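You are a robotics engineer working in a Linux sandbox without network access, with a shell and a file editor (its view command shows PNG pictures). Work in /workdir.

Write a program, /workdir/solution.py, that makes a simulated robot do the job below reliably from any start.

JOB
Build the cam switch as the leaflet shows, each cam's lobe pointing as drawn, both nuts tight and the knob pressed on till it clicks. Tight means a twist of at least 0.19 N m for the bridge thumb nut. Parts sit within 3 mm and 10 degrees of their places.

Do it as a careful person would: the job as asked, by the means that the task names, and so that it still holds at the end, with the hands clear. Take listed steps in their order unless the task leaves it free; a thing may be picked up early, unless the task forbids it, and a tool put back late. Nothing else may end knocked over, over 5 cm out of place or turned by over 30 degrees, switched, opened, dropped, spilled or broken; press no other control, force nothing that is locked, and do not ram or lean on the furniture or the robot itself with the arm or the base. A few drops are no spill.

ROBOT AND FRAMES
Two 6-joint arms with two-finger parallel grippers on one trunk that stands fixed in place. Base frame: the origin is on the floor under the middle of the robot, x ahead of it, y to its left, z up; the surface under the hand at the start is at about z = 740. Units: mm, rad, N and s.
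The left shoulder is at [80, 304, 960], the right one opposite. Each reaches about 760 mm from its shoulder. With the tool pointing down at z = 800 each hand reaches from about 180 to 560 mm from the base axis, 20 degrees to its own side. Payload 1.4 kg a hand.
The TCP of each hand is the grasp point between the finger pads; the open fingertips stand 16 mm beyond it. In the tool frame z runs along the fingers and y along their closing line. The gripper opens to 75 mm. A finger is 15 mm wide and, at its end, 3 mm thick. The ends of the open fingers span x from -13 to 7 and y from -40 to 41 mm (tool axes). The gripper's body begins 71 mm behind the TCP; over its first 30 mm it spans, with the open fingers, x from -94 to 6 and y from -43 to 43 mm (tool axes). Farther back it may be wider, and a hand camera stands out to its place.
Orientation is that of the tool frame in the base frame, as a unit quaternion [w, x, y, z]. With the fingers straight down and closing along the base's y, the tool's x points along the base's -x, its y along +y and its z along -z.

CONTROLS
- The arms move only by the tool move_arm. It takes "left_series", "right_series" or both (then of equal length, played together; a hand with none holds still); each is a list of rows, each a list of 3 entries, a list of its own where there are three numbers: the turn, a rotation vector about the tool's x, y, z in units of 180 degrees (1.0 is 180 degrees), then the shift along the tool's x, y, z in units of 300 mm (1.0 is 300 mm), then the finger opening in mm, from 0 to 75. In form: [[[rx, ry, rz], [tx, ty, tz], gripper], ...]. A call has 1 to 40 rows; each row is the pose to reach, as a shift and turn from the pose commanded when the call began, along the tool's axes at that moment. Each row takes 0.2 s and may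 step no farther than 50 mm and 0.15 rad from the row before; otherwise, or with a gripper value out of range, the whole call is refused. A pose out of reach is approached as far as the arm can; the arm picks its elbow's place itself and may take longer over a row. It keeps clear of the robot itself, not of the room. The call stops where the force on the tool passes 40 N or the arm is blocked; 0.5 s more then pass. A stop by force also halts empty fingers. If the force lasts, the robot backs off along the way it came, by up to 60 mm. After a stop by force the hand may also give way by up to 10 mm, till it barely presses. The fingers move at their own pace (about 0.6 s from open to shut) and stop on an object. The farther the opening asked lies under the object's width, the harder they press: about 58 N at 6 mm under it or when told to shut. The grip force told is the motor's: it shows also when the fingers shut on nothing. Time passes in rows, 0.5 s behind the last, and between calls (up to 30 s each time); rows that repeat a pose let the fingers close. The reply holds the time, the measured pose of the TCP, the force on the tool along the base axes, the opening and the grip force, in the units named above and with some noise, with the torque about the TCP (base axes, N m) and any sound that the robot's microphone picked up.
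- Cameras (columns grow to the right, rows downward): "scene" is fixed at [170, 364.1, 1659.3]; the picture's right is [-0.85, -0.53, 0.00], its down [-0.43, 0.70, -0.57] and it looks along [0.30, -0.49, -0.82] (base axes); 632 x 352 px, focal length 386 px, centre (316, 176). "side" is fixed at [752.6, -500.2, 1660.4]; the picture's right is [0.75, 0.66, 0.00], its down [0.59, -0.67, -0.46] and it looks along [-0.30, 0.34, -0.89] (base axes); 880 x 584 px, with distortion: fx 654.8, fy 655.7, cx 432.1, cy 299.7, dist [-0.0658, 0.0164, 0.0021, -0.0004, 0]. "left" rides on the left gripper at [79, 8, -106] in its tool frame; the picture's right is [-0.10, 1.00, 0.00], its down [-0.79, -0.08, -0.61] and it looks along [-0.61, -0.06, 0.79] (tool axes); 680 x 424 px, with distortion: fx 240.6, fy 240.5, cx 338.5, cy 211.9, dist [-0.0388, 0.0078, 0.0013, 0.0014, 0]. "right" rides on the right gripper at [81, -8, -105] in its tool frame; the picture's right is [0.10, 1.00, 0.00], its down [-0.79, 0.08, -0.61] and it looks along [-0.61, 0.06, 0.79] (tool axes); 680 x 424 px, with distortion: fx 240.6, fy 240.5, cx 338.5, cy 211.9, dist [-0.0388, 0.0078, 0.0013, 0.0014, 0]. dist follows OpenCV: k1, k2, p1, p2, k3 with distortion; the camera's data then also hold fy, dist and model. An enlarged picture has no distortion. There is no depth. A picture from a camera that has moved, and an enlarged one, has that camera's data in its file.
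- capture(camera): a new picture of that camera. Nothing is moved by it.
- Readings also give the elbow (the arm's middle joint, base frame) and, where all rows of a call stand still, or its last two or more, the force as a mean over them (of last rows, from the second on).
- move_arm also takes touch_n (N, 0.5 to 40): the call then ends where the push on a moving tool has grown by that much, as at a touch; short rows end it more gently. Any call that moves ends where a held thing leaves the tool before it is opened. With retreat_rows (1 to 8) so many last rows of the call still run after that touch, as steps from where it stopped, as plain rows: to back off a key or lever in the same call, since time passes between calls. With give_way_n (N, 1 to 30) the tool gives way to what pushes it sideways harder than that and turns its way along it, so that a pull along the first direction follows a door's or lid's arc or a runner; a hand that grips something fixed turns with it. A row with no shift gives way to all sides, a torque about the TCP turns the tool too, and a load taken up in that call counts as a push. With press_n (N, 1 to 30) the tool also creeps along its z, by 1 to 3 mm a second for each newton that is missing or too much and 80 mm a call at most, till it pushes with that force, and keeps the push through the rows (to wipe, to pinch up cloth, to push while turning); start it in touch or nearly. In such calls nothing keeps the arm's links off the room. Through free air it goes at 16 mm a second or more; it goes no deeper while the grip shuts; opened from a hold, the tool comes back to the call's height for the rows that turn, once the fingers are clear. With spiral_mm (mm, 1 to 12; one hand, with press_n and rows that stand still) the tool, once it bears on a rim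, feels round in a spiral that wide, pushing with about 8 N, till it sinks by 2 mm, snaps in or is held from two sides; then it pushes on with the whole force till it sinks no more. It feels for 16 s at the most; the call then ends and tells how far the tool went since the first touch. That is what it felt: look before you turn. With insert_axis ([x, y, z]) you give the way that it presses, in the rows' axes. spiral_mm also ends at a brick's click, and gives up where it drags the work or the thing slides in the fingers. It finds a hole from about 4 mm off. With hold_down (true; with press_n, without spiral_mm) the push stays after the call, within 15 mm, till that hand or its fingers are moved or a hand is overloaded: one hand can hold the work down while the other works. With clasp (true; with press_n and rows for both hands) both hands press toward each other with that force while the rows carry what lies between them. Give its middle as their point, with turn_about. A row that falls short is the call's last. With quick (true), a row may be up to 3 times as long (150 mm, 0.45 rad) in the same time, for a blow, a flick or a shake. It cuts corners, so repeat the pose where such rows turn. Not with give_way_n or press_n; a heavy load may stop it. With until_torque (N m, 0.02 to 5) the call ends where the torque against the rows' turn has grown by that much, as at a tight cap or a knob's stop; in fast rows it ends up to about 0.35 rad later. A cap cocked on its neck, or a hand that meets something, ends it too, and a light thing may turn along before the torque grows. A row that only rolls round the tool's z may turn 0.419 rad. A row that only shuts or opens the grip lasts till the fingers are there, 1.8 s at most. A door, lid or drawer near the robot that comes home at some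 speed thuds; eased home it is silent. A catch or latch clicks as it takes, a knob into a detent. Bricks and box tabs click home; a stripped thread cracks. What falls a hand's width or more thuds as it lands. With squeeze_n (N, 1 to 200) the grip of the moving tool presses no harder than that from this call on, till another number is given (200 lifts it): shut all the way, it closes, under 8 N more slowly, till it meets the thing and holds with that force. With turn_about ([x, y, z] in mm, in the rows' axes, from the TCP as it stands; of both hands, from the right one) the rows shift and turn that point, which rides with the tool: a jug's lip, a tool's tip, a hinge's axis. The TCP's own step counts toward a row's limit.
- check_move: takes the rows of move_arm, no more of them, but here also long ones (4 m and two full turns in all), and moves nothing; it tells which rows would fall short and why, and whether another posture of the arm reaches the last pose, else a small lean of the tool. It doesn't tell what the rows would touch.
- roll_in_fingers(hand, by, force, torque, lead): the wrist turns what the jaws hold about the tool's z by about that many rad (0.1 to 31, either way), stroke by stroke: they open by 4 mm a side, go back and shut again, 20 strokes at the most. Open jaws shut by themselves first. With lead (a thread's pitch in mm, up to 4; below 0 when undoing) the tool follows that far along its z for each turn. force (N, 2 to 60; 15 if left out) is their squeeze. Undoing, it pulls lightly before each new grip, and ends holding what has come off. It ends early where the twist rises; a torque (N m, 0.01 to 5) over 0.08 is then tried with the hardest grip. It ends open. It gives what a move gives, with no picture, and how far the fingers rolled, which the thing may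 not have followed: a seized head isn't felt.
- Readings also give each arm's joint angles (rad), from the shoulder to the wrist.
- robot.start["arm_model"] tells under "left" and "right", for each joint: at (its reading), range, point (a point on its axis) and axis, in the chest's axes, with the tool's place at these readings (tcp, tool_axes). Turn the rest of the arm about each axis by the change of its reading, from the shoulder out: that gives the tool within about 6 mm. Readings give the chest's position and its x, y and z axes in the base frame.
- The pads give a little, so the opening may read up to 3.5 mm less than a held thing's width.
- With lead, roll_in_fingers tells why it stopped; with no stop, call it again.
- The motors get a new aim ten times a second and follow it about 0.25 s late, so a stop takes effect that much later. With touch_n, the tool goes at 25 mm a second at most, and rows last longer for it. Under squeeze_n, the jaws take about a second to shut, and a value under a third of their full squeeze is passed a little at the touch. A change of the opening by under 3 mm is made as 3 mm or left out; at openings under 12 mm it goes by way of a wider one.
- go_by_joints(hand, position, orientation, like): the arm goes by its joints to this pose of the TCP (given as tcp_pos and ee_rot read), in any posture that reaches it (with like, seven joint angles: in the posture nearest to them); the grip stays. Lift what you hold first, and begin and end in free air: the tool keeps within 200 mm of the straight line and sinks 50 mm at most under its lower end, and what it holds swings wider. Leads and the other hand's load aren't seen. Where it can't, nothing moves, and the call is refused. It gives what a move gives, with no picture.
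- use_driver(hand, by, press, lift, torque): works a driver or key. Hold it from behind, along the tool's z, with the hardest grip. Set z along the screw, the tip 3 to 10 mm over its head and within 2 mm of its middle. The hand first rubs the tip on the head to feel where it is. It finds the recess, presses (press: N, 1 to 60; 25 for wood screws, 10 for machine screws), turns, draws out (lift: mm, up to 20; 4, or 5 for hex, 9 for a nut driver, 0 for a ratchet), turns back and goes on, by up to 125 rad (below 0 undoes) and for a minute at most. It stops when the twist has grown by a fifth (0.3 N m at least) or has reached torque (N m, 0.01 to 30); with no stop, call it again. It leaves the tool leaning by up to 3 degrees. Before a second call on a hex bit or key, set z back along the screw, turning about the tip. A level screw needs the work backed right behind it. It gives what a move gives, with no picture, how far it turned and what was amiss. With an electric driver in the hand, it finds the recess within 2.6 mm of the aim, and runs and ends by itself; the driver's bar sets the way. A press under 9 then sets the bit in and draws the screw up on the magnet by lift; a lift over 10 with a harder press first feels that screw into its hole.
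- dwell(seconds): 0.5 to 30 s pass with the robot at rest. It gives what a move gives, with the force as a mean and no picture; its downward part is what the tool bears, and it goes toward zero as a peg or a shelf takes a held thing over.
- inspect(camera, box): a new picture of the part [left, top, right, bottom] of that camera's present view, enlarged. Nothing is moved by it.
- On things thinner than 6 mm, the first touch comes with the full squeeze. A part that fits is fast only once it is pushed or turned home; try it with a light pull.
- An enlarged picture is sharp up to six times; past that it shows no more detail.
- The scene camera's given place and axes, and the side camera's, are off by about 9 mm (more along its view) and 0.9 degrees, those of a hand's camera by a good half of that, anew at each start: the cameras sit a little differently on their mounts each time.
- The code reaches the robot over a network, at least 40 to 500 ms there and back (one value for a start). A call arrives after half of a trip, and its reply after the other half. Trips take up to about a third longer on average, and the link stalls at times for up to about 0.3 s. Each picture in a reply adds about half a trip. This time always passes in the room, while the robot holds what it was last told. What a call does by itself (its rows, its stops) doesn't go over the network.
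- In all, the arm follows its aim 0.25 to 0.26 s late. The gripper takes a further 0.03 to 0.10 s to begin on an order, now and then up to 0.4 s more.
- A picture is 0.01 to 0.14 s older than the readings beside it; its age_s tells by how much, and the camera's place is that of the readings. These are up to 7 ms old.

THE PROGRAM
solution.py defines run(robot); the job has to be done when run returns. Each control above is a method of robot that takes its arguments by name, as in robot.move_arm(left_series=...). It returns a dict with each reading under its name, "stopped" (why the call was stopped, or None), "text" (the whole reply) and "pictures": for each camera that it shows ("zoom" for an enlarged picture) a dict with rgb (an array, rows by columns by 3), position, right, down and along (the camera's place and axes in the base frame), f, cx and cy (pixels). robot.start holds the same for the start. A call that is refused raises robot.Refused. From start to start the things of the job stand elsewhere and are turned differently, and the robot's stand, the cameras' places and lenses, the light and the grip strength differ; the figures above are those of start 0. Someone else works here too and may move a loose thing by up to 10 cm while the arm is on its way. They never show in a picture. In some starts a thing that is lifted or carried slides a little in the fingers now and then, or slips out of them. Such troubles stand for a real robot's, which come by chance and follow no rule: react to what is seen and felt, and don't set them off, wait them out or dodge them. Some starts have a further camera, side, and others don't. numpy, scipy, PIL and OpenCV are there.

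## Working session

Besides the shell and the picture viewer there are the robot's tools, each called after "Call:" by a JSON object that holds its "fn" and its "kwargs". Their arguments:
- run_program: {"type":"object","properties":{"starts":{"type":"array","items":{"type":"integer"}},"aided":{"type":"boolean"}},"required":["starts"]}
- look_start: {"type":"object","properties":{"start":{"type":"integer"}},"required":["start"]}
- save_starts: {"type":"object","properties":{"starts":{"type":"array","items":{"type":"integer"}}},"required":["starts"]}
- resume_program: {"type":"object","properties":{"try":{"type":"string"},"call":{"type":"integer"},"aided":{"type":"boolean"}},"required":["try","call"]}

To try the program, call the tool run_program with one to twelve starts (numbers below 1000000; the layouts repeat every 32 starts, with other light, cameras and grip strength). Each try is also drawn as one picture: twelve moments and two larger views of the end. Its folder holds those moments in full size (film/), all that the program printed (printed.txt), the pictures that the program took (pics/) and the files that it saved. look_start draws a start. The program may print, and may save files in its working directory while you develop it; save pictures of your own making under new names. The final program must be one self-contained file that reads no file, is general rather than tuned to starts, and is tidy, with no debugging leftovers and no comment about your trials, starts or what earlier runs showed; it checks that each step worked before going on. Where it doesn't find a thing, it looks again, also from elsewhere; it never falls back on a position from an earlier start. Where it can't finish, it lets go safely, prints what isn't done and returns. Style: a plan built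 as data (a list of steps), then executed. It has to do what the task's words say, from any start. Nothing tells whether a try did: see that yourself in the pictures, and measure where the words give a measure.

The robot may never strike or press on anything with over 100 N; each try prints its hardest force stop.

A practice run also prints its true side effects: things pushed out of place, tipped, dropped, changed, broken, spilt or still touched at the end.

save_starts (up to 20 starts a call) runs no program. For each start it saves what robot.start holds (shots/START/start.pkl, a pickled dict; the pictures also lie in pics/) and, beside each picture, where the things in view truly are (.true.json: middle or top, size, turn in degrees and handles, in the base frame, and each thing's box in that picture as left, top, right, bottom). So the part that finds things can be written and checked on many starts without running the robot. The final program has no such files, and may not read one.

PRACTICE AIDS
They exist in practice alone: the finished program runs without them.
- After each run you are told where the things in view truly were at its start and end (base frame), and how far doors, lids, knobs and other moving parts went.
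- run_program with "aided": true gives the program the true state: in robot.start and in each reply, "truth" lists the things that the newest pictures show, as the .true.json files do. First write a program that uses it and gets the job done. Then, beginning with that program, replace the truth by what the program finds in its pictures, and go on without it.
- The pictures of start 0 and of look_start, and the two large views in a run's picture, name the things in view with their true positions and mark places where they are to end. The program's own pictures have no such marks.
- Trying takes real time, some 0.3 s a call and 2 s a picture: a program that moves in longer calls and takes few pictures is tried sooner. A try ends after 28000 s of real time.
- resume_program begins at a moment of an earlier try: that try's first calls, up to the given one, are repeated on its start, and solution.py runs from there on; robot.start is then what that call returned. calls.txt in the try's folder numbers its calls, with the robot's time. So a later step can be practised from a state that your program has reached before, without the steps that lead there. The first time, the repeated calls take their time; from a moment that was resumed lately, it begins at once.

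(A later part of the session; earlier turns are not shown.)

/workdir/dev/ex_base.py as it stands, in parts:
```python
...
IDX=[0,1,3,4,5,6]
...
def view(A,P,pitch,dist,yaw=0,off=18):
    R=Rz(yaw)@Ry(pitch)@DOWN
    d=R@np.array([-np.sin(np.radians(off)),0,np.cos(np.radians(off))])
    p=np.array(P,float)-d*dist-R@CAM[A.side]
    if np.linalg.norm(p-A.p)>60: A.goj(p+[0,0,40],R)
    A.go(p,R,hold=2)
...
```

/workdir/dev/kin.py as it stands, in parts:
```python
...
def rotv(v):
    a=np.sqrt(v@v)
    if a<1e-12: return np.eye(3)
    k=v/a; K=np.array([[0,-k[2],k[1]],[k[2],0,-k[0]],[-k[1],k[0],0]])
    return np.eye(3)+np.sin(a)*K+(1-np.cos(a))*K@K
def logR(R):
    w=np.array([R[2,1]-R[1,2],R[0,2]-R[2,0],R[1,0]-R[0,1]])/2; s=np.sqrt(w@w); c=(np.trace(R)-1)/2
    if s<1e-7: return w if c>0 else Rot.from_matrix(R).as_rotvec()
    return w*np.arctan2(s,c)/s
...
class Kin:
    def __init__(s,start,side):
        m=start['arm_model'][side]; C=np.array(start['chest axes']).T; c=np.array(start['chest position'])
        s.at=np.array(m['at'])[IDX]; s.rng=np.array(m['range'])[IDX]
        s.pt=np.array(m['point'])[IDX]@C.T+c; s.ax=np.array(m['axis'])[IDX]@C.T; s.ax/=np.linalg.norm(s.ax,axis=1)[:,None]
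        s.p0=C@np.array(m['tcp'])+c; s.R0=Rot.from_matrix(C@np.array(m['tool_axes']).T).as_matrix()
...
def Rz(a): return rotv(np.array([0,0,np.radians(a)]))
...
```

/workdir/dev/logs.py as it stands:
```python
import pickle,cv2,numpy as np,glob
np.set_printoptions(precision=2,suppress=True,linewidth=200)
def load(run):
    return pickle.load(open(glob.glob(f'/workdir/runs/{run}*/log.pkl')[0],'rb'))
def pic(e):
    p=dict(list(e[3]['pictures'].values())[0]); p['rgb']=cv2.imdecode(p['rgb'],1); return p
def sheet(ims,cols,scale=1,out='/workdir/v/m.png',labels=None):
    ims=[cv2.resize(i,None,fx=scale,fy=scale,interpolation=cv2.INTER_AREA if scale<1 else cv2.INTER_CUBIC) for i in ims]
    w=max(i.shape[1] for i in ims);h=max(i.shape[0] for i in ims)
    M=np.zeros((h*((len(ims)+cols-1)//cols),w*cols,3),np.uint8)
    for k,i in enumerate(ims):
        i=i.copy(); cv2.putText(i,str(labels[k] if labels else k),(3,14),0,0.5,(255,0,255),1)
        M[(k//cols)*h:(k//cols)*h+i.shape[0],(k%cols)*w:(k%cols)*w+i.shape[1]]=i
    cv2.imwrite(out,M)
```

View /workdir/v/m.png

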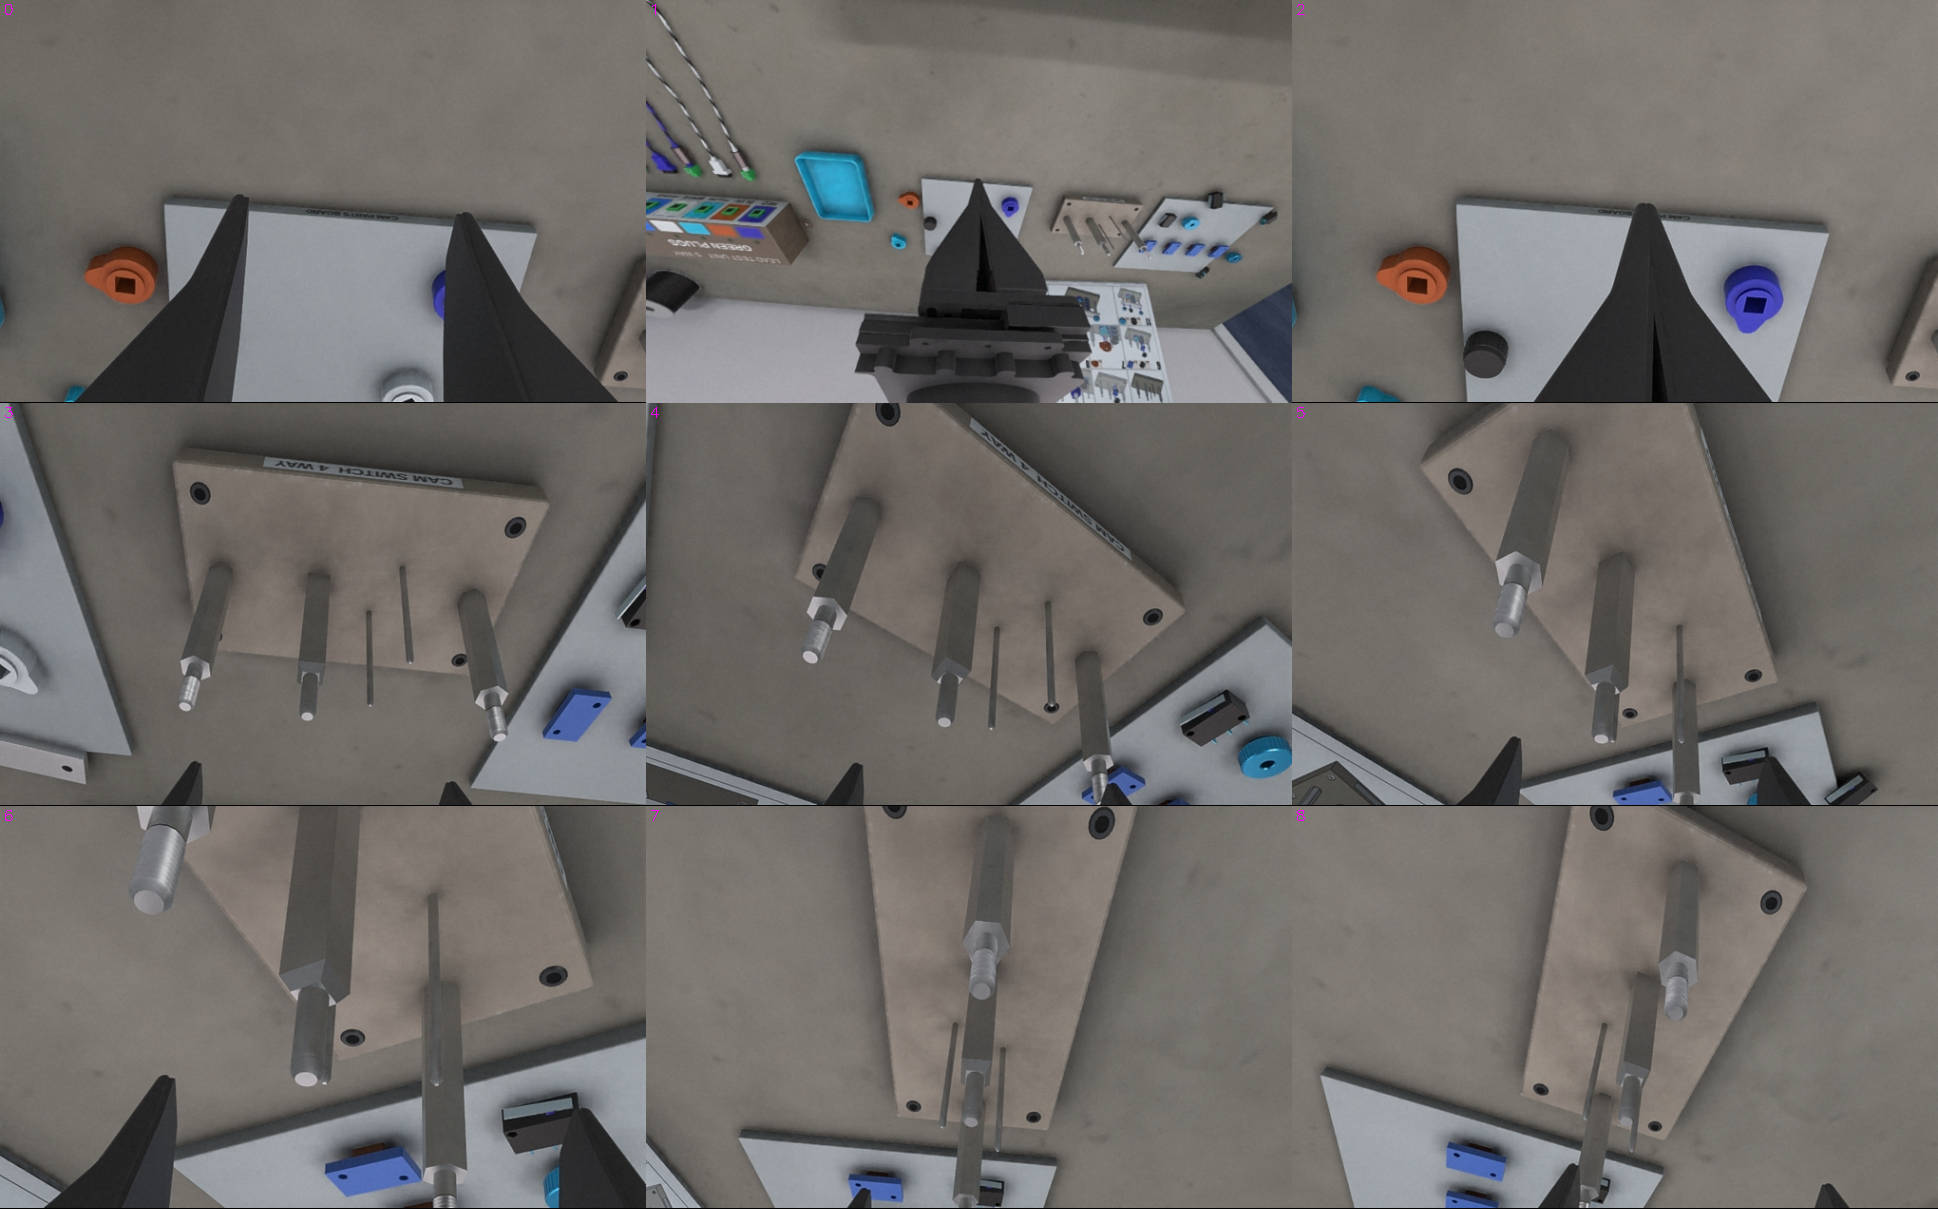

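```bash
cd /workdir; cat > dev/vis.py <<'E'
import numpy as np, cv2
from kin import rotv, logR
def T_(R=None,p=(0,0,0)):
    T=np.eye(4); T[:3,3]=p
    if R is not None: T[:3,:3]=R
    return T
def inv(T): return T_(T[:3,:3].T,-T[:3,:3].T@T[:3,3])
def app(T,P): return np.asarray(P,float)@T[:3,:3].T+T[:3,3]
class View:
    def __init__(s,p):
        U,_,V=np.linalg.svd(np.array([p['right'],p['down'],p['along']]).T)
        s.T=T_(U@V,p['position']); s.f=p['f']; s.c=np.array([p['cx'],p['cy']])-0.5
        s.rgb=p['rgb']; s.h,s.w=s.rgb.shape[:2]
        s.img=cv2.GaussianBlur(s.rgb.astype(np.float32),(0,0),0.8)
    def pix(s,X): return X[...,:2]/np.maximum(X[...,2:],1e-3)*s.f+s.c
def ring(r,n,c=(0,0),a0=0): 
    a=a0+np.arange(n)*2*np.pi/n; return np.c_[c[0]+r*np.cos(a),c[1]+r*np.sin(a)]
def rect(w,d,c=(0,0)): return np.array([[-1,-1],[1,-1],[1,1],[-1,1]])*[w/2,d/2]+c
class Model:
    def __init__(s,step=2.0): s.step=step; s.P=[]; s.D=[]; s.W=[]; s.cones=[]; s.planes=[]; s.first=[]; s.n=0
    def line(s,a,b,w=1,n=None):
        a=np.array(a,float);b=np.array(b,float); L=np.linalg.norm(b-a); n=n or max(2,int(round(L/s.step)))
        s.P.append(a+np.outer((np.arange(n)+0.5)/n*0.9+0.05,b-a)); s.D.append(np.tile((b-a)/L,(n,1))); s.W.append(np.full(n,w))
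    def circle(s,c,z,r,w=1,n=16,span=(0,360)):
        a=np.radians(span[0]+(np.arange(n)+0.5)/n*(span[1]-span[0]))
        s.P.append(np.c_[c[0]+r*np.cos(a),c[1]+r*np.sin(a),np.full(n,z)]); s.D.append(np.c_[-np.sin(a),np.cos(a),0*a]); s.W.append(np.full(n,w))
    def solid(s,lo,z0,z1,hi=None):
        hi=lo if hi is None else hi
        A=np.c_[lo,np.full(len(lo),z0)];B=np.c_[hi,np.full(len(lo),z1)]
        N=np.cross(np.roll(A,-1,0)-A,B-A); N/=np.linalg.norm(N,axis=1)[:,None]
        pl=np.vstack([np.c_[N,(N*A).sum(1)],[0,0,1,z1],[0,0,-1,-z0]])
        s.first.append(s.n); s.n+=len(pl); s.planes.append(pl); return A,B
    def prism(s,lo,z0,z1,hi=None,top=1,side=1,foot=1,n=(None,None)):
        A,B=s.solid(lo,z0,z1,hi)
        for i in range(len(A)):
            if top: s.line(B[i-1],B[i],top,n[0])
            if foot: s.line(A[i-1],A[i],foot,n[0])
            if side: s.line(A[i],B[i],side,n[1])
    def cone(s,c,z0,r0,z1,r1,w=1,n=4):
        s.solid(ring(r0,16,c),z0,z1,ring(r1,16,c))
        if w: s.cones.append((c[0],c[1],z0,r0,z1,r1,w,n))
    def done(s):
        s.P=np.vstack(s.P);s.D=np.vstack(s.D);s.W=np.concatenate(s.W);s.planes=np.vstack(s.planes); return s
    def hides(s,eye,P,grow=-0.15):
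        N=s.planes[:,:3]; a=N@eye-s.planes[:,3]-grow; b=(P-eye)@N.T
        t=-a/np.where(np.abs(b)<1e-9,1e-9,b)
        t0=np.maximum.reduceat(np.where(b<=-1e-9,t,0),s.first,axis=1); t1=np.minimum.reduceat(np.where(b>-1e-9,t,1),s.first,axis=1)
        return ((t0<t1)&(t0<1)&(t1>0)).any(1)
    def edges(s,eye):
        P=[s.P];D=[s.D];W=[s.W]
        for x,y,z0,r0,z1,r1,w,n in s.cones:
            e=eye[:2]-[x,y]; d=np.hypot(*e); a0=np.arctan2(e[1],e[0])
            k=(r0+(r1-r0)*(eye[2]-z0)/(z1-z0))/max(d,1e-6); ww=w if abs(k)<1 else 0
            for a in a0+np.array([-1,1])*np.arccos(np.clip(k,-1,1)):
                u=np.array([np.cos(a),np.sin(a)]); A=np.r_[[x,y]+r0*u,z0];B=np.r_[[x,y]+r1*u,z1]
                P.append(A+np.outer((np.arange(n)+0.5)/n,B-A)); D.append(np.tile((B-A)/np.linalg.norm(B-A),(n,1))); W.append(np.full(n,ww))
        return np.vstack(P),np.vstack(D),np.concatenate(W)
def visible(model,T,view,others=()):
    M=inv(view.T)@T; eye=inv(M)[:3,3]; P,D,W=model.edges(eye)
    X=app(M,P); u=view.pix(X)
    ok=(W>0)&(X[:,2]>20)&(u[:,0]>3)&(u[:,0]<view.w-4)&(u[:,1]>3)&(u[:,1]<view.h-4)
    i=np.flatnonzero(ok); i=i[~model.hides(eye,P[i])]
    for m,To,grow in others:
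        O=inv(To); i=i[~m.hides(app(O,view.T[:3,3]),app(O@T,P[i]),grow)]
    t=view.pix(X[i]+0.1*D[i]@M[:3,:3].T)-u[i]; L=np.linalg.norm(t,axis=1)
    k=L>0.012*view.f/X[i,2]; i=i[k]; t=t[k]/L[k,None]
    return i,P[i],W[i],u[i],np.c_[-t[:,1],t[:,0]]
def peaks(view,u,n,R,K=3):
    k=np.arange(-R-2,R+3,dtype=np.float32); t=np.c_[n[:,1],-n[:,0]]; prof=0
    for o in (-1.5,0,1.5):
        g=(u[:,None]+o*t[:,None]+k[None,:,None]*n[:,None]).astype(np.float32)
        prof=prof+cv2.remap(view.img,g[...,0],g[...,1],cv2.INTER_LINEAR,borderMode=cv2.BORDER_REPLICATE)/3
    G=np.sqrt(((prof[:,2:]-prof[:,:-2])**2).mean(2))/2
    a,b,c=G[:,:-2],G[:,1:-1],G[:,2:]
    S=np.where((b>a)&(b>=c),b,0); pos=k[2:-2]+0.5*(a-c)/np.minimum(a-2*b+c,-1e-6)*(S>0)
    j=np.argsort(-S,axis=1)[:,:K]; r=np.arange(len(u))[:,None]
    return pos[r,j],S[r,j]
def fit(model,T,views,ranges=(12,6,3),others=(),prior=None,keep=None):
    T=T.copy()
    for R in ranges:
        data=[]
        for v in views:
            i,P,W,u,n=visible(model,T,v,others)
            if len(i)<3: continue
            pos,S=peaks(v,u,n,R); Q=S**2/(S**2+1.5**2)*(S/(S.max(1,keepdims=True)+1e-6))**0.5
            data.append((v,i,P,W,n,(u*n).sum(1)[:,None]+pos,Q))
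        if not data: return T,0,0
        for sig in np.maximum(R*np.array([0.6,0.4,0.28,0.2,0.2]),0.6):
            H=np.zeros((6,6));g=np.zeros(6);got=0;tot=0;out=[]
            for v,i,P,W,n,tg,Q in data:
                M=inv(v.T)@T; X=app(M,P); r=tg-(v.pix(X)*n).sum(1)[:,None]
                w=Q/(1+(r/sig)**2)**2; j=w.argmax(1); a=np.arange(len(j)); r=r[a,j]; w=w[a,j]*W
                dX=np.c_[n,-(n*X[:,:2]).sum(1)/X[:,2]]*(v.f/X[:,2:])@M[:3,:3]
                J=np.c_[dX,np.cross(P,dX)]
                H+=J.T@(J*w[:,None]); g+=J.T@(w*r); got+=(W*Q[a,j]*np.exp(-r**2/2)).sum(); tot+=W.sum()
                out.append((v,i,n,tg[a,j],w,r))
            H/=sig**2;g/=sig**2
            if prior is not None:
                T0,A=prior; E=inv(T)@T0; H+=A; g+=A@np.r_[E[:3,3],logR(E[:3,:3])]
            d=np.linalg.solve(H+np.diag([0.02]*3+[30]*3),g); T=T@T_(rotv(d[3:]),d[:3])
    if keep is not None: keep[:]=out
    return T,got/tot,tot
def draw(view,items,bgr=True):
    im=np.ascontiguousarray(view.rgb[...,::-1])
    for it in items:
        m,T=it[:2]; i,P,W,u,n=visible(m,T,view,it[2] if len(it)>2 else ())
        for p in u: cv2.circle(im,tuple(np.round(p*16).astype(int)),12,(0,255,0),-1,cv2.LINE_AA,4)
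    return im
E
cat > dev/mbase.py <<'E'
from vis import *
BP=dict(h=12,bev=0.4,sx=62,sy=32,sr=4.2,sz=12.3,sr2=2.3,stx=56,hexr=5.77,shz=79,thr=3,tipz=99,tipr=2,tipc=1.2,shx=12,sq=10,sqz=75,tapz=80,tapw=6,shr=3,shtop=96,shtr=2.1,shc=1.5,p1x=-20,p2x=-10,py=11.1,pr=1.4,pz=76,pc=2,pr2=0.6,lw=72,lz0=2,lz1=10)
def base_model(d):
    g=type('g',(),d); m=Model(4)
    m.prism(rect(144-g.bev,84-g.bev),0,g.h-g.bev/2,top=0.3,side=0.1,foot=0.1,n=(20,2))
    for x in(-1,1):
        for y in(-1,1): m.circle((x*g.sx,y*g.sy),g.sz,g.sr,1.5,16); m.circle((x*g.sx,y*g.sy),g.sz,g.sr2,0.7,10)
        c=(x*g.stx,0); m.prism(ring(g.hexr,6,c),g.h,g.shz,side=0.6,foot=0.3,n=(2,12))
        m.cone(c,g.shz,g.thr,g.tipz-g.tipc,g.thr,0.7,6); m.cone(c,g.tipz-g.tipc,g.thr,g.tipz,g.tipr,0); m.circle(c,g.tipz,g.tipr,1,12); m.circle(c,g.shz,g.thr,0.3,8)
    c=(g.shx,0); m.prism(rect(g.sq,g.sq,c),g.h,g.sqz,side=0.6,foot=0.3,n=(3,12)); m.prism(rect(g.sq,g.sq,c),g.sqz,g.tapz,rect(g.tapw,g.tapw,c),foot=0,top=0.5,n=(2,2))
    m.cone(c,g.tapz,g.shr,g.shtop-g.shc,g.shr,1,6); m.cone(c,g.shtop-g.shc,g.shr,g.shtop,g.shtr,0); m.circle(c,g.shtop,g.shtr,1,12)
    for c in((g.p1x,-g.py),(g.p2x,g.py)):
        m.cone(c,g.h,g.pr,g.pz-g.pc,g.pr,1,14); m.cone(c,g.pz-g.pc,g.pr,g.pz,g.pr2,0.5,1); m.circle(c,g.pz,g.pr2,0.4,6); m.circle(c,g.h,g.pr,0.3,6)
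    for z in (g.lz0,g.lz1): m.line((-g.lw/2,-42.1,z),(g.lw/2,-42.1,z),0.5,10)
    for x in (-1,1): m.line((x*g.lw/2,-42.1,g.lz0),(x*g.lw/2,-42.1,g.lz1),1,3)
    return m.done()
E
cat > dev/a2.py <<'E'
import sys; sys.path.insert(0,'dev')
from logs import *; from kin import *; from mbase import *
st,L=load('008')
V=[View(pic(e)) for e in L if e[0]=='views' and e[1]=='inspect']
m=base_model(BP); T=T_(Rz(-90),[490,-9,740])
sheet([draw(V[i],[(m,T)]) for i in (0,2,4,12,24,26)],3,0.95)
E
python3 dev/a2.py
```

```text
(no output)
```

View /workdir/v/m.png

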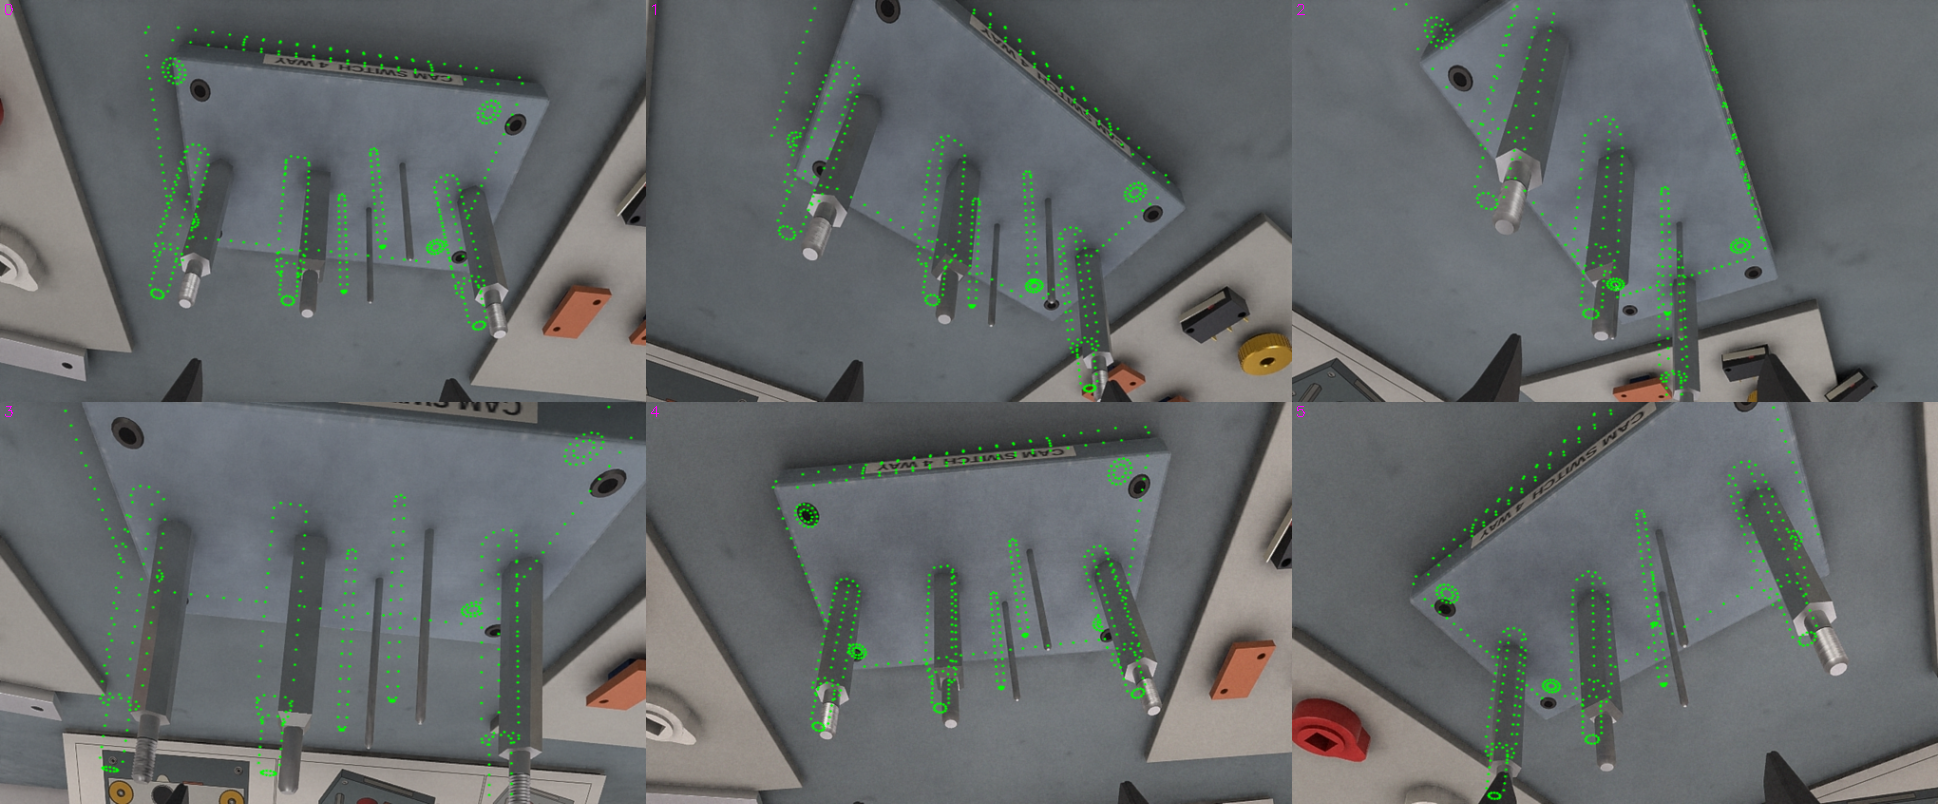

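```bash
cd /workdir; cat > dev/ba.py <<'E'
from vis import *
def bundle(build,d,free,groups,Ts,rounds=((8,4),(4,3),(3,2),(2,),(2,)),others=None,verbose=True):
    d=dict(d); Ts=list(Ts)
    for rg in rounds:
        m=build(d); ms=[build({**d,k:d[k]+0.02}) for k in free]
        H=np.zeros((len(free),)*2); g=np.zeros(len(free)); sc=[]; rs=[]
        for a,vs in enumerate(groups):
            keep=[]; Ts[a],s,_=fit(m,Ts[a],vs,rg,keep=keep,others=others[a] if others else ()); sc.append(s); JJ=[];ww=[];rr=[]
            for v,i,n,tg,w,r in keep:
                M=inv(v.T)@Ts[a]; eye=inv(M)[:3,3]; P=m.edges(eye)[0][i]; X=app(M,P); u0=(v.pix(X)*n).sum(1)
                dX=np.c_[n,-(n*X[:,:2]).sum(1)/X[:,2]]*(v.f/X[:,2:])@M[:3,:3]
                Jd=np.array([((v.pix(app(M,k.edges(eye)[0][i]))*n).sum(1)-u0)/0.02 for k in ms]).T
                r=tg-u0; JJ.append(np.c_[dX,np.cross(P,dX),Jd]); ww.append(w); rr.append(r)
            if not JJ: continue
            J=np.vstack(JJ);w=np.concatenate(ww);r=np.concatenate(rr); A=J.T@(J*w[:,None]); b=J.T@(w*r); rs.append(np.sqrt((w*r*r).sum()/w.sum()))
            S=np.linalg.solve(A[:6,:6]+1e-3*np.eye(6),np.c_[A[:6,6:],b[:6]]); H+=A[6:,6:]-A[6:,:6]@S[:,:-1]; g+=b[6:]-A[6:,:6]@S[:,-1]
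        x=np.linalg.solve(H+np.eye(len(free))*2,g)
        for k,e in zip(free,x): d[k]=round(d[k]+1.3*e,3)
        if verbose: print('score',np.round(np.mean(sc),3),'rms',np.round(np.mean(rs),3))
    return d,Ts,sc
E
cat > dev/a3.py <<'E'
import sys; sys.path.insert(0,'dev')
from logs import *; from kin import *; from mbase import *; from ba import *
from scipy.optimize import least_squares
st,L=load('008')
V=[View(pic(e)) for e in L if e[0]=='views' and e[1]=='inspect']
C={0:((0,0),dict(pm=(200,90),mm=(515,124),mp=(460,257),sp=(185,302),sm=(499,332),sh=(307,312),t1=(410,259),f1=(403,164),t2=(370,302),f2=(369,208),c1=(174,58),c2=(548,99))),
2:((646,0),dict(pm=(887,9),mm=(1153,214),mp=(1051,304),pp=(820,169),sp=(810,253),sh=(944,318),t2=(991,325),f2=(997,225),t1=(1052,299),f1=(1048,199))),
24:((646,402),dict(pm=(807,515),mm=(1139,486),pp=(856,651),mp=(1106,635),sp=(826,734),sm=(1154,710),sh=(950,722),t2=(1017,699),f2=(1005,602),t1=(1047,648),f1=(1027,548),c1=(776,487),c2=(1170,453))),
26:((1292,402),dict(pm=(1445,608),pp=(1549,703),sm=(1839,667),sh=(1607,766),t2=(1684,705),f2=(1662,594),t1=(1685,646),f1=(1659,531))),
12:((0,402),dict(pm=(127,433),mm=(608,483),mp=(494,631),sp=(142,781),sh=(288,792),t2=(370,748),f2=(379,578),t1=(421,723),f1=(429,530)))}
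T0=T_(Rz(-90),[490,-9,740]); ks=['sx','sy','stx','tipz','shx','shtop','p1x','p2x','py','pz']
def res(x):
    g=type('g',(),{**BP,**dict(zip(ks,x))}); r=[]
    P=dict(pm=(g.sx,-g.sy,12),mm=(-g.sx,-g.sy,12),mp=(-g.sx,g.sy,12),pp=(g.sx,g.sy,12),sp=(g.stx,0,g.tipz),sm=(-g.stx,0,g.tipz),sh=(g.shx,0,g.shtop),t1=(g.p1x,-g.py,g.pz),f1=(g.p1x,-g.py,12),t2=(g.p2x,g.py,g.pz),f2=(g.p2x,g.py,12),c1=(72,-42,12),c2=(-72,-42,12))
    for a,(i,(o,c)) in enumerate(C.items()):
        y=x[len(ks)+6*a:][:6]; M=inv(V[i].T)@T0@T_(rotv(y[3:]/100),y[:3])
        for k,u in c.items(): r+=list(V[i].pix(app(M,P[k]))-(np.array(u)-o)/0.95)
    return np.array(r)
s=least_squares(res,np.r_[[BP[k] for k in ks],np.zeros(30)],loss='soft_l1'); print(dict(zip(ks,s.x.round(1))),np.abs(s.fun).mean())
d={**BP,**dict(zip(ks,s.x))}; d['shz']+=d['tipz']-99; Y=s.x[len(ks):].reshape(-1,6); print(Y)
Ts=[T0@T_(rotv(y[3:]/100),y[:3]) for y in Y]
free=[k for k in BP if k not in('bev',)]
d,Ts,sc=bundle(base_model,d,free,[[V[i],V[i+1]] for i in C],Ts,((8,5),)*4+((4,3),)*4+((2,),)*4); print({k:float(round(v,2)) for k,v in d.items()},sc)
pickle.dump((d,Ts),open('dev/base0.pkl','wb'))
m=base_model(d); I=list(C)
sheet([draw(V[I[a]+b],[(m,Ts[a])]) for a,b in((0,1),(1,1),(4,1),(3,1))],2,1.3)
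E
python3 dev/a3.py
```

```text
{'sx': np.float64(63.2), 'sy': np.float64(32.4), 'stx': np.float64(57.2), 'tipz': np.float64(95.6), 'shx': np.float64(13.4), 'shtop': np.float64(94.6), 'p1x': np.float64(-22.5), 'p2x': np.float64(-12.1), 'py': np.float64(11.4), 'pz': np.float64(74.1)} 0.6159803779006492
[[-11.9    4.25  -0.12  -1.91   3.25   3.24]
 [-12.07   3.32   1.48  -0.9    3.48   3.45]
 [ -3.36  -0.7    6.63  -3.94  -1.55  -5.55]
 [ -0.76   3.75   9.51  -2.48  -2.51  -5.95]
 [ -8.93   5.67   4.5   -1.47   1.07   3.14]]
score 0.606 rms 0.449
score 0.66 rms 0.359
score 0.687 rms 0.346
score 0.709 rms 0.319
score 0.724 rms 0.225
score 0.725 rms 0.224
score 0.726 rms 0.223
score 0.727 rms 0.223
score 0.73 rms 0.223
score 0.731 rms 0.223
score 0.731 rms 0.223
score 0.731 rms 0.223
{'h': 11.73, 'bev': 0.4, 'sx': 62.52, 'sy': 32.26, 'sr': 4.03, 'sz': 12.31, 'sr2': 2.1, 'stx': 56.54, 'hexr': 6.18, 'shz': 75.2, 'thr': 2.91, 'tipz': 95.35, 'tipr': 2.0, 'tipc': 1.2, 'shx': 13.13, 'sq': 10.13, 'sqz': 74.17, 'tapz': 79.23, 'tapw': 5.61, 'shr': 3.02, 'shtop': 94.32, 'shtr': 2.0, 'shc': 1.5, 'p1x': -22.32, 'p2x': -11.94, 'py': 11.2, 'pr': 1.35, 'pz': 73.69, 'pc': 0.71, 'pr2': 0.46, 'lw': 70.92, 'lz0': 1.97, 'lz1': 10.5} [np.float64(0.7730455833073582), np.float64(0.7365492997567755), np.float64(0.7372943245483415), np.float64(0.699437245446088), np.float64(0.7109875931457494)]
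```

View /workdir/v/m.png

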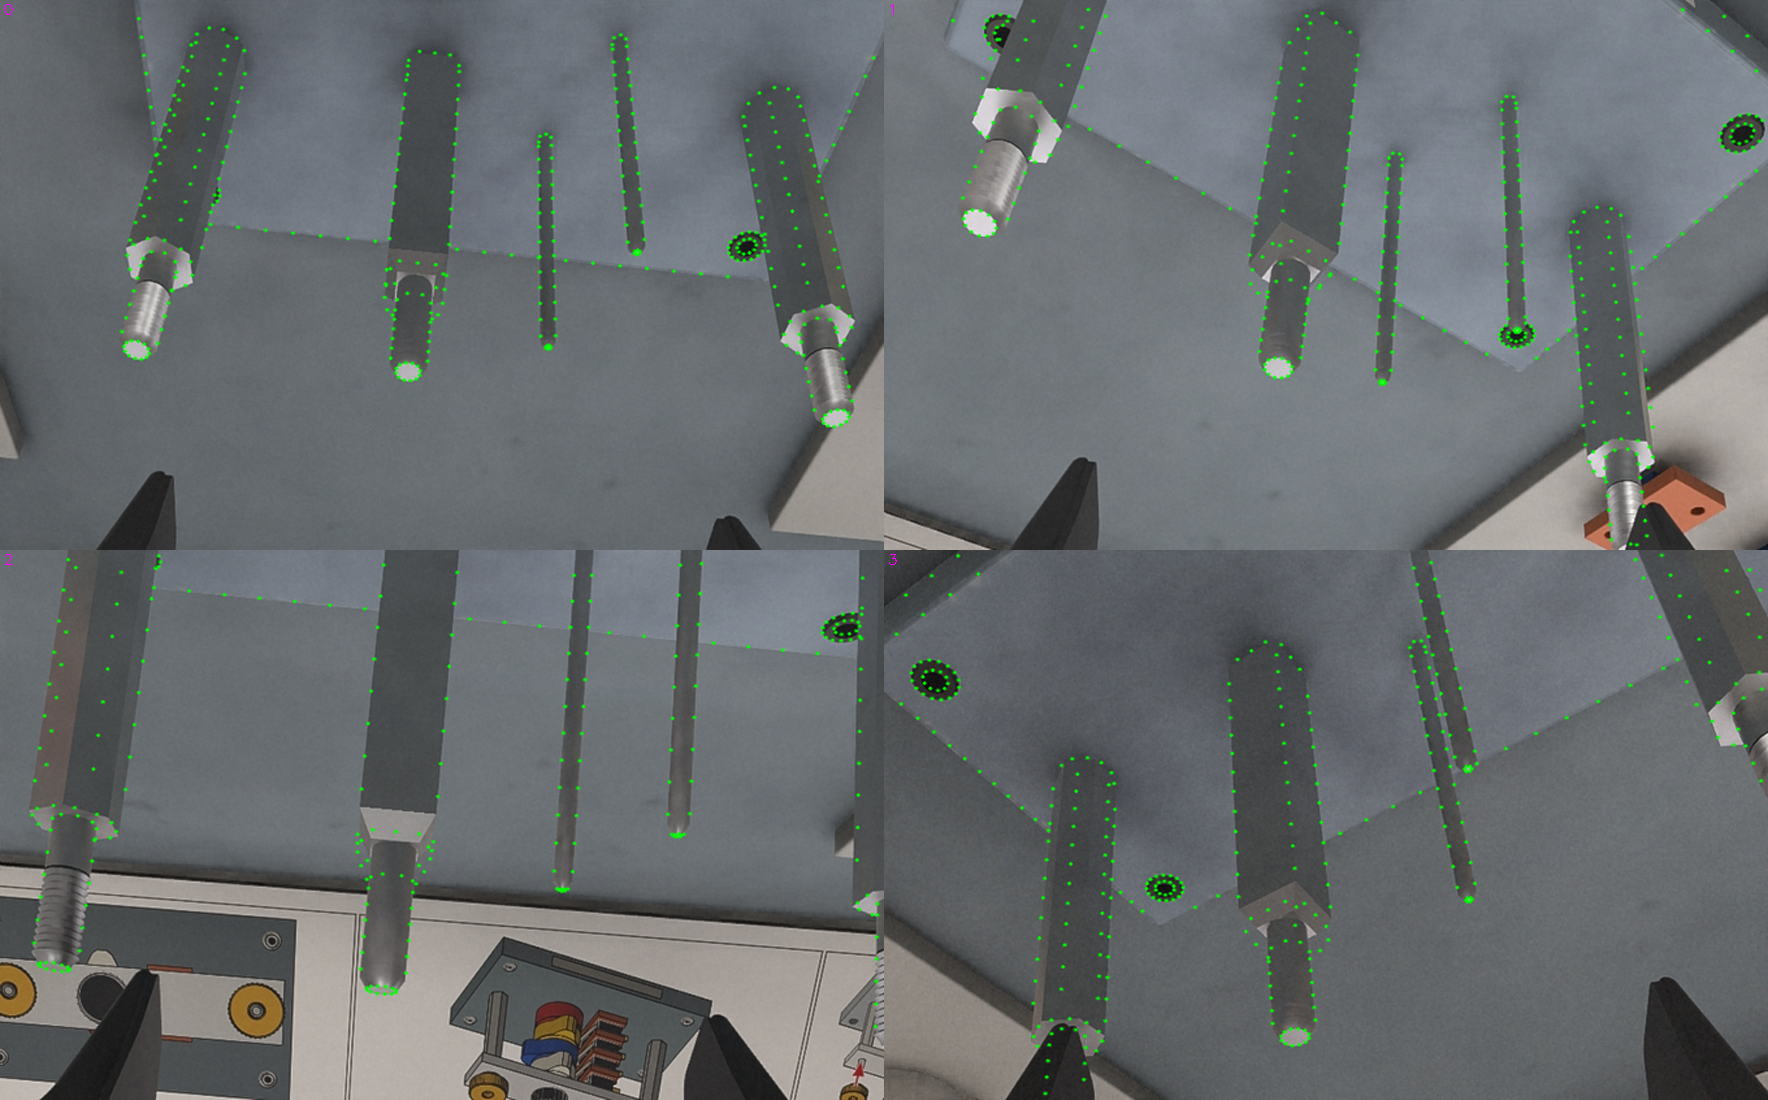

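```bash
cd /workdir; python3 - <<'E'
s=open('dev/mbase.py').read()
s=s.replace("ring(g.hexr,6,c)","ring(g.hexr,6,c,g.hexa/6)").replace("BP=dict(","BP=dict(hexa=0,bevy=0.4,").replace("84-g.bev","84-g.bevy").replace("g.h-g.bev/2","g.h")
open('dev/mbase.py','w').write(s)
E
cat > dev/a4.py <<'E'
import sys; sys.path.insert(0,'dev')
from logs import *; from kin import *; from mbase import *; from ba import *
st,L=load('008')
V=[];last=None
for e in L:
    if e[1]=='move_arm': last=e[3]
    if e[0]=='views' and e[1]=='inspect': v=View(pic(e)); v.side=e[2]['camera']; v.rd=last; V.append(v)
d,Ts=pickle.load(open('dev/base0.pkl','rb')); d={k:v/1.009 for k,v in d.items()}; d.update(stx=56,sqz=70,tapz=74,bev=1.5,bevy=1,hexa=0,pc=2,pr=1.4,hexr=5.8)
m=base_model(d); T0=T_(Rz(-90),[490,-9,740]); I=[0,2,24,26,12]
G=[V[i:i+2] for i in range(0,48,2)]; TT=[]
rng=np.random.default_rng(0)
for g in G:
    C=[g[0].T@inv(V[i].T)@T@inv(T0)@V[i].T@inv(g[0].T)@T0 for i,T in zip(I,Ts) if V[i].side==g[0].side]+[T for i,T in zip(I,Ts) if V[i].side==g[0].side]
    C+=[C[0]@T_(None,rng.normal(0,3,3)) for _ in range(6)]
    r=[fit(m,T,g,(20,12,6,3)) for T in C]; r.sort(key=lambda x:-x[1]); TT.append(r[0][0]); print(round(r[0][1],2),end=' ')
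best=None
for ha in (0,np.pi):
    d['hexa']=ha; m=base_model(d); s=np.mean([fit(m,T,g,(3,))[1] for T,g in zip(TT,G)]); print(ha,s)
    if best is None or s>best[0]: best=(s,ha)
d['hexa']=best[1]
d,TT,sc=bundle(base_model,d,[k for k in d if k!='stx'],G,TT,((5,3),)*4+((2,),)*4,verbose=False); print({k:float(round(v,2)) for k,v in d.items()},np.round(sc,2))
pickle.dump((d,TT),open('dev/base1.pkl','wb'))
for g,T in zip(G,TT):
    v=g[0]; Tc=T0@inv(T)@v.T; E=inv(v.T)@Tc
    tcp=np.array(v.rd[v.side+'_tcp_pos']); 
    print(v.side[0],np.degrees(v.rd[v.side+'_joint angles'])[IDX].round(),'cam dp',Tc[:3,3]-v.T[:3,3],'tcp dp',app(T0@inv(T),tcp)-tcp,'dr',np.degrees(logR((T0@inv(T))[:3,:3])))
E
python3 dev/a4.py
```

```text
0.72 0.73 0.71 0.71 0.41 0.73 0.68 0.67 0.45 0.7 0.73 0.7 0.68 0.68 0.71 0.45 0.33 0.71 0.67 0.6 0.55 0.69 0.72 0.67 0 0.6433985238942855
3.141592653589793 0.6965410907924686
{'h': 11.42, 'bev': 1.08, 'sx': 61.98, 'sy': 31.98, 'sr': 3.98, 'sz': 12.17, 'sr2': 1.89, 'stx': 56.0, 'hexr': 6.04, 'shz': 74.59, 'thr': 2.89, 'tipz': 94.59, 'tipr': 1.98, 'tipc': 1.19, 'shx': 13.0, 'sq': 10.05, 'sqz': 70.58, 'tapz': 74.46, 'tapw': 5.88, 'shr': 2.97, 'shtop': 93.55, 'shtr': 1.98, 'shc': 1.48, 'p1x': -22.14, 'p2x': -11.84, 'py': 11.09, 'pr': 1.33, 'pz': 73.07, 'pc': 0.99, 'pr2': 0.47, 'lw': 68.79, 'lz0': 2.73, 'lz1': 8.94, 'bevy': 1.14, 'hexa': 3.15} [0.87 0.84 0.8  0.85 0.51 0.86 0.83 0.8  0.66 0.76 0.85 0.87 0.85 0.81 0.83 0.51 0.35 0.86 0.82 0.74 0.8  0.79 0.84 0.86]
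r [ 35.  52.  51.  62. 100.  33.] cam dp [-6.24 -0.36 -5.21] tcp dp [-4.89 -6.29 -3.8 ] dr [-1.85 -0.86 -1.83]
r [34. 52. 54. 54. 92.  5.] cam dp [-5.74 -0.36 -3.48] tcp dp [-3.09 -6.15 -4.68] dr [-2.07 -0.56 -1.88]
r [ 33.  49.  64.  47.  80. -24.] cam dp [-3.14 -1.68 -2.02] tcp dp [ 0.36 -6.46 -6.31] dr [-2.5  -0.12 -1.9 ]
r [ 32.  49.  58.  58.  70. -56.] cam dp [ 0.44 -1.37  0.35] tcp dp [ 3.96 -4.44 -5.29] dr [-2.77 -0.15 -1.65]
r [ 32.  50.  55.  69.  70. -76.] cam dp [ 4.37 -6.52 -2.17] tcp dp [ 7.48 -6.61 -4.06] dr [-1.02 -0.05 -1.68]
r [ 38.  50.  59.  55. 114.  54.] cam dp [-6.25  0.28 -8.05] tcp dp [-6.12 -4.73 -4.5 ] dr [-1.59 -1.27 -1.73]
r [ 40.  37.  91.  17. 116.  32.] cam dp [-5.75 -1.31 -7.98] tcp dp [-5.26 -6.62 -6.47] dr [-0.96 -0.7  -2.15]
r [ 36.  31. 112. -16.  95.   4.] cam dp [-5.84 -1.52 -7.57] tcp dp [-3.1  -5.98 -9.53] dr [-0.79  0.5  -2.25]
r [ 30.  33.  98.   7.  70. -22.] cam dp [-2.85 -1.85 -3.3 ] tcp dp [ 1.32 -4.95 -8.23] dr [-1.95  0.88 -2.21]
r [32. 55. 45. 74. 90. 12.] cam dp [-3.86 -1.07 -2.52] tcp dp [-1.25 -7.41 -2.8 ] dr [-2.31 -0.88 -1.68]
r [ 34.  52.  46.  75.  88. -15.] cam dp [-2.02 -2.2  -0.75] tcp dp [ 1.71 -8.51 -3.33] dr [-2.63 -0.79 -1.88]
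r [ 37.  45.  56.  57. 107.  33.] cam dp [-6.28 -0.36 -6.96] tcp dp [-5.31 -6.09 -5.51] dr [-1.62 -0.77 -1.95]
l [ 37.  57.  41.  67. 101.  34.] cam dp [ -4.28 -13.67 -14.61] tcp dp [ -1.58  -6.13 -11.26] dr [ 1.02 -1.81  3.26]
l [36. 57. 47. 58. 93.  6.] cam dp [ -9.54 -12.11 -13.68] tcp dp [ -4.33  -4.54 -12.87] dr [ 1.43 -1.35  3.5 ]
l [ 35.  52.  58.  49.  81. -23.] cam dp [-13.9   -7.46 -10.55] tcp dp [ -6.9   -1.86 -13.2 ] dr [ 1.86 -0.63  3.58]
l [ 33.  52.  53.  59.  70. -54.] cam dp [-14.39   1.09  -8.59] tcp dp [ -6.74   2.11 -10.73] dr [ 1.03 -0.69  3.37]
l [ 34.  54.  48.  72.  70. -74.] cam dp [-14.95   9.58 -11.09] tcp dp [ -5.32   6.06 -11.18] dr [-0.52 -1.53  4.18]
l [ 39.  54.  52.  58. 114.  55.] cam dp [  3.04 -10.14 -16.18] tcp dp [  3.15  -3.   -10.91] dr [ 0.59 -2.44  3.29]
l [ 42.  40.  86.  20. 117.  33.] cam dp [  0.04 -10.23 -14.39] tcp dp [  0.9   -2.49 -10.59] dr [-0.43 -1.67  3.49]
l [ 38.  33. 109. -15.  97.   5.] cam dp [ -7.24 -11.28 -11.95] tcp dp [ -3.19  -4.65 -11.39] dr [-0.67  0.13  3.37]
l [ 32.  35.  94.   8.  71. -21.] cam dp [-12.5   -7.99  -9.97] tcp dp [ -5.36  -3.66 -12.27] dr [0.73 0.76 3.68]
l [34. 60. 35. 79. 90. 14.] cam dp [ -7.34 -11.12 -12.71] tcp dp [ -2.2   -2.92 -11.47] dr [ 1.92 -1.72  3.42]
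l [ 35.  55.  40.  77.  88. -13.] cam dp [-11.38  -7.33 -10.85] tcp dp [ -4.07   0.01 -11.9 ] dr [ 2.18 -1.66  3.61]
l [ 38.  48.  49.  60. 107.  34.] cam dp [ -1.73 -12.31 -15.67] tcp dp [  0.26  -4.3  -12.11] dr [ 0.58 -1.73  3.56]
```

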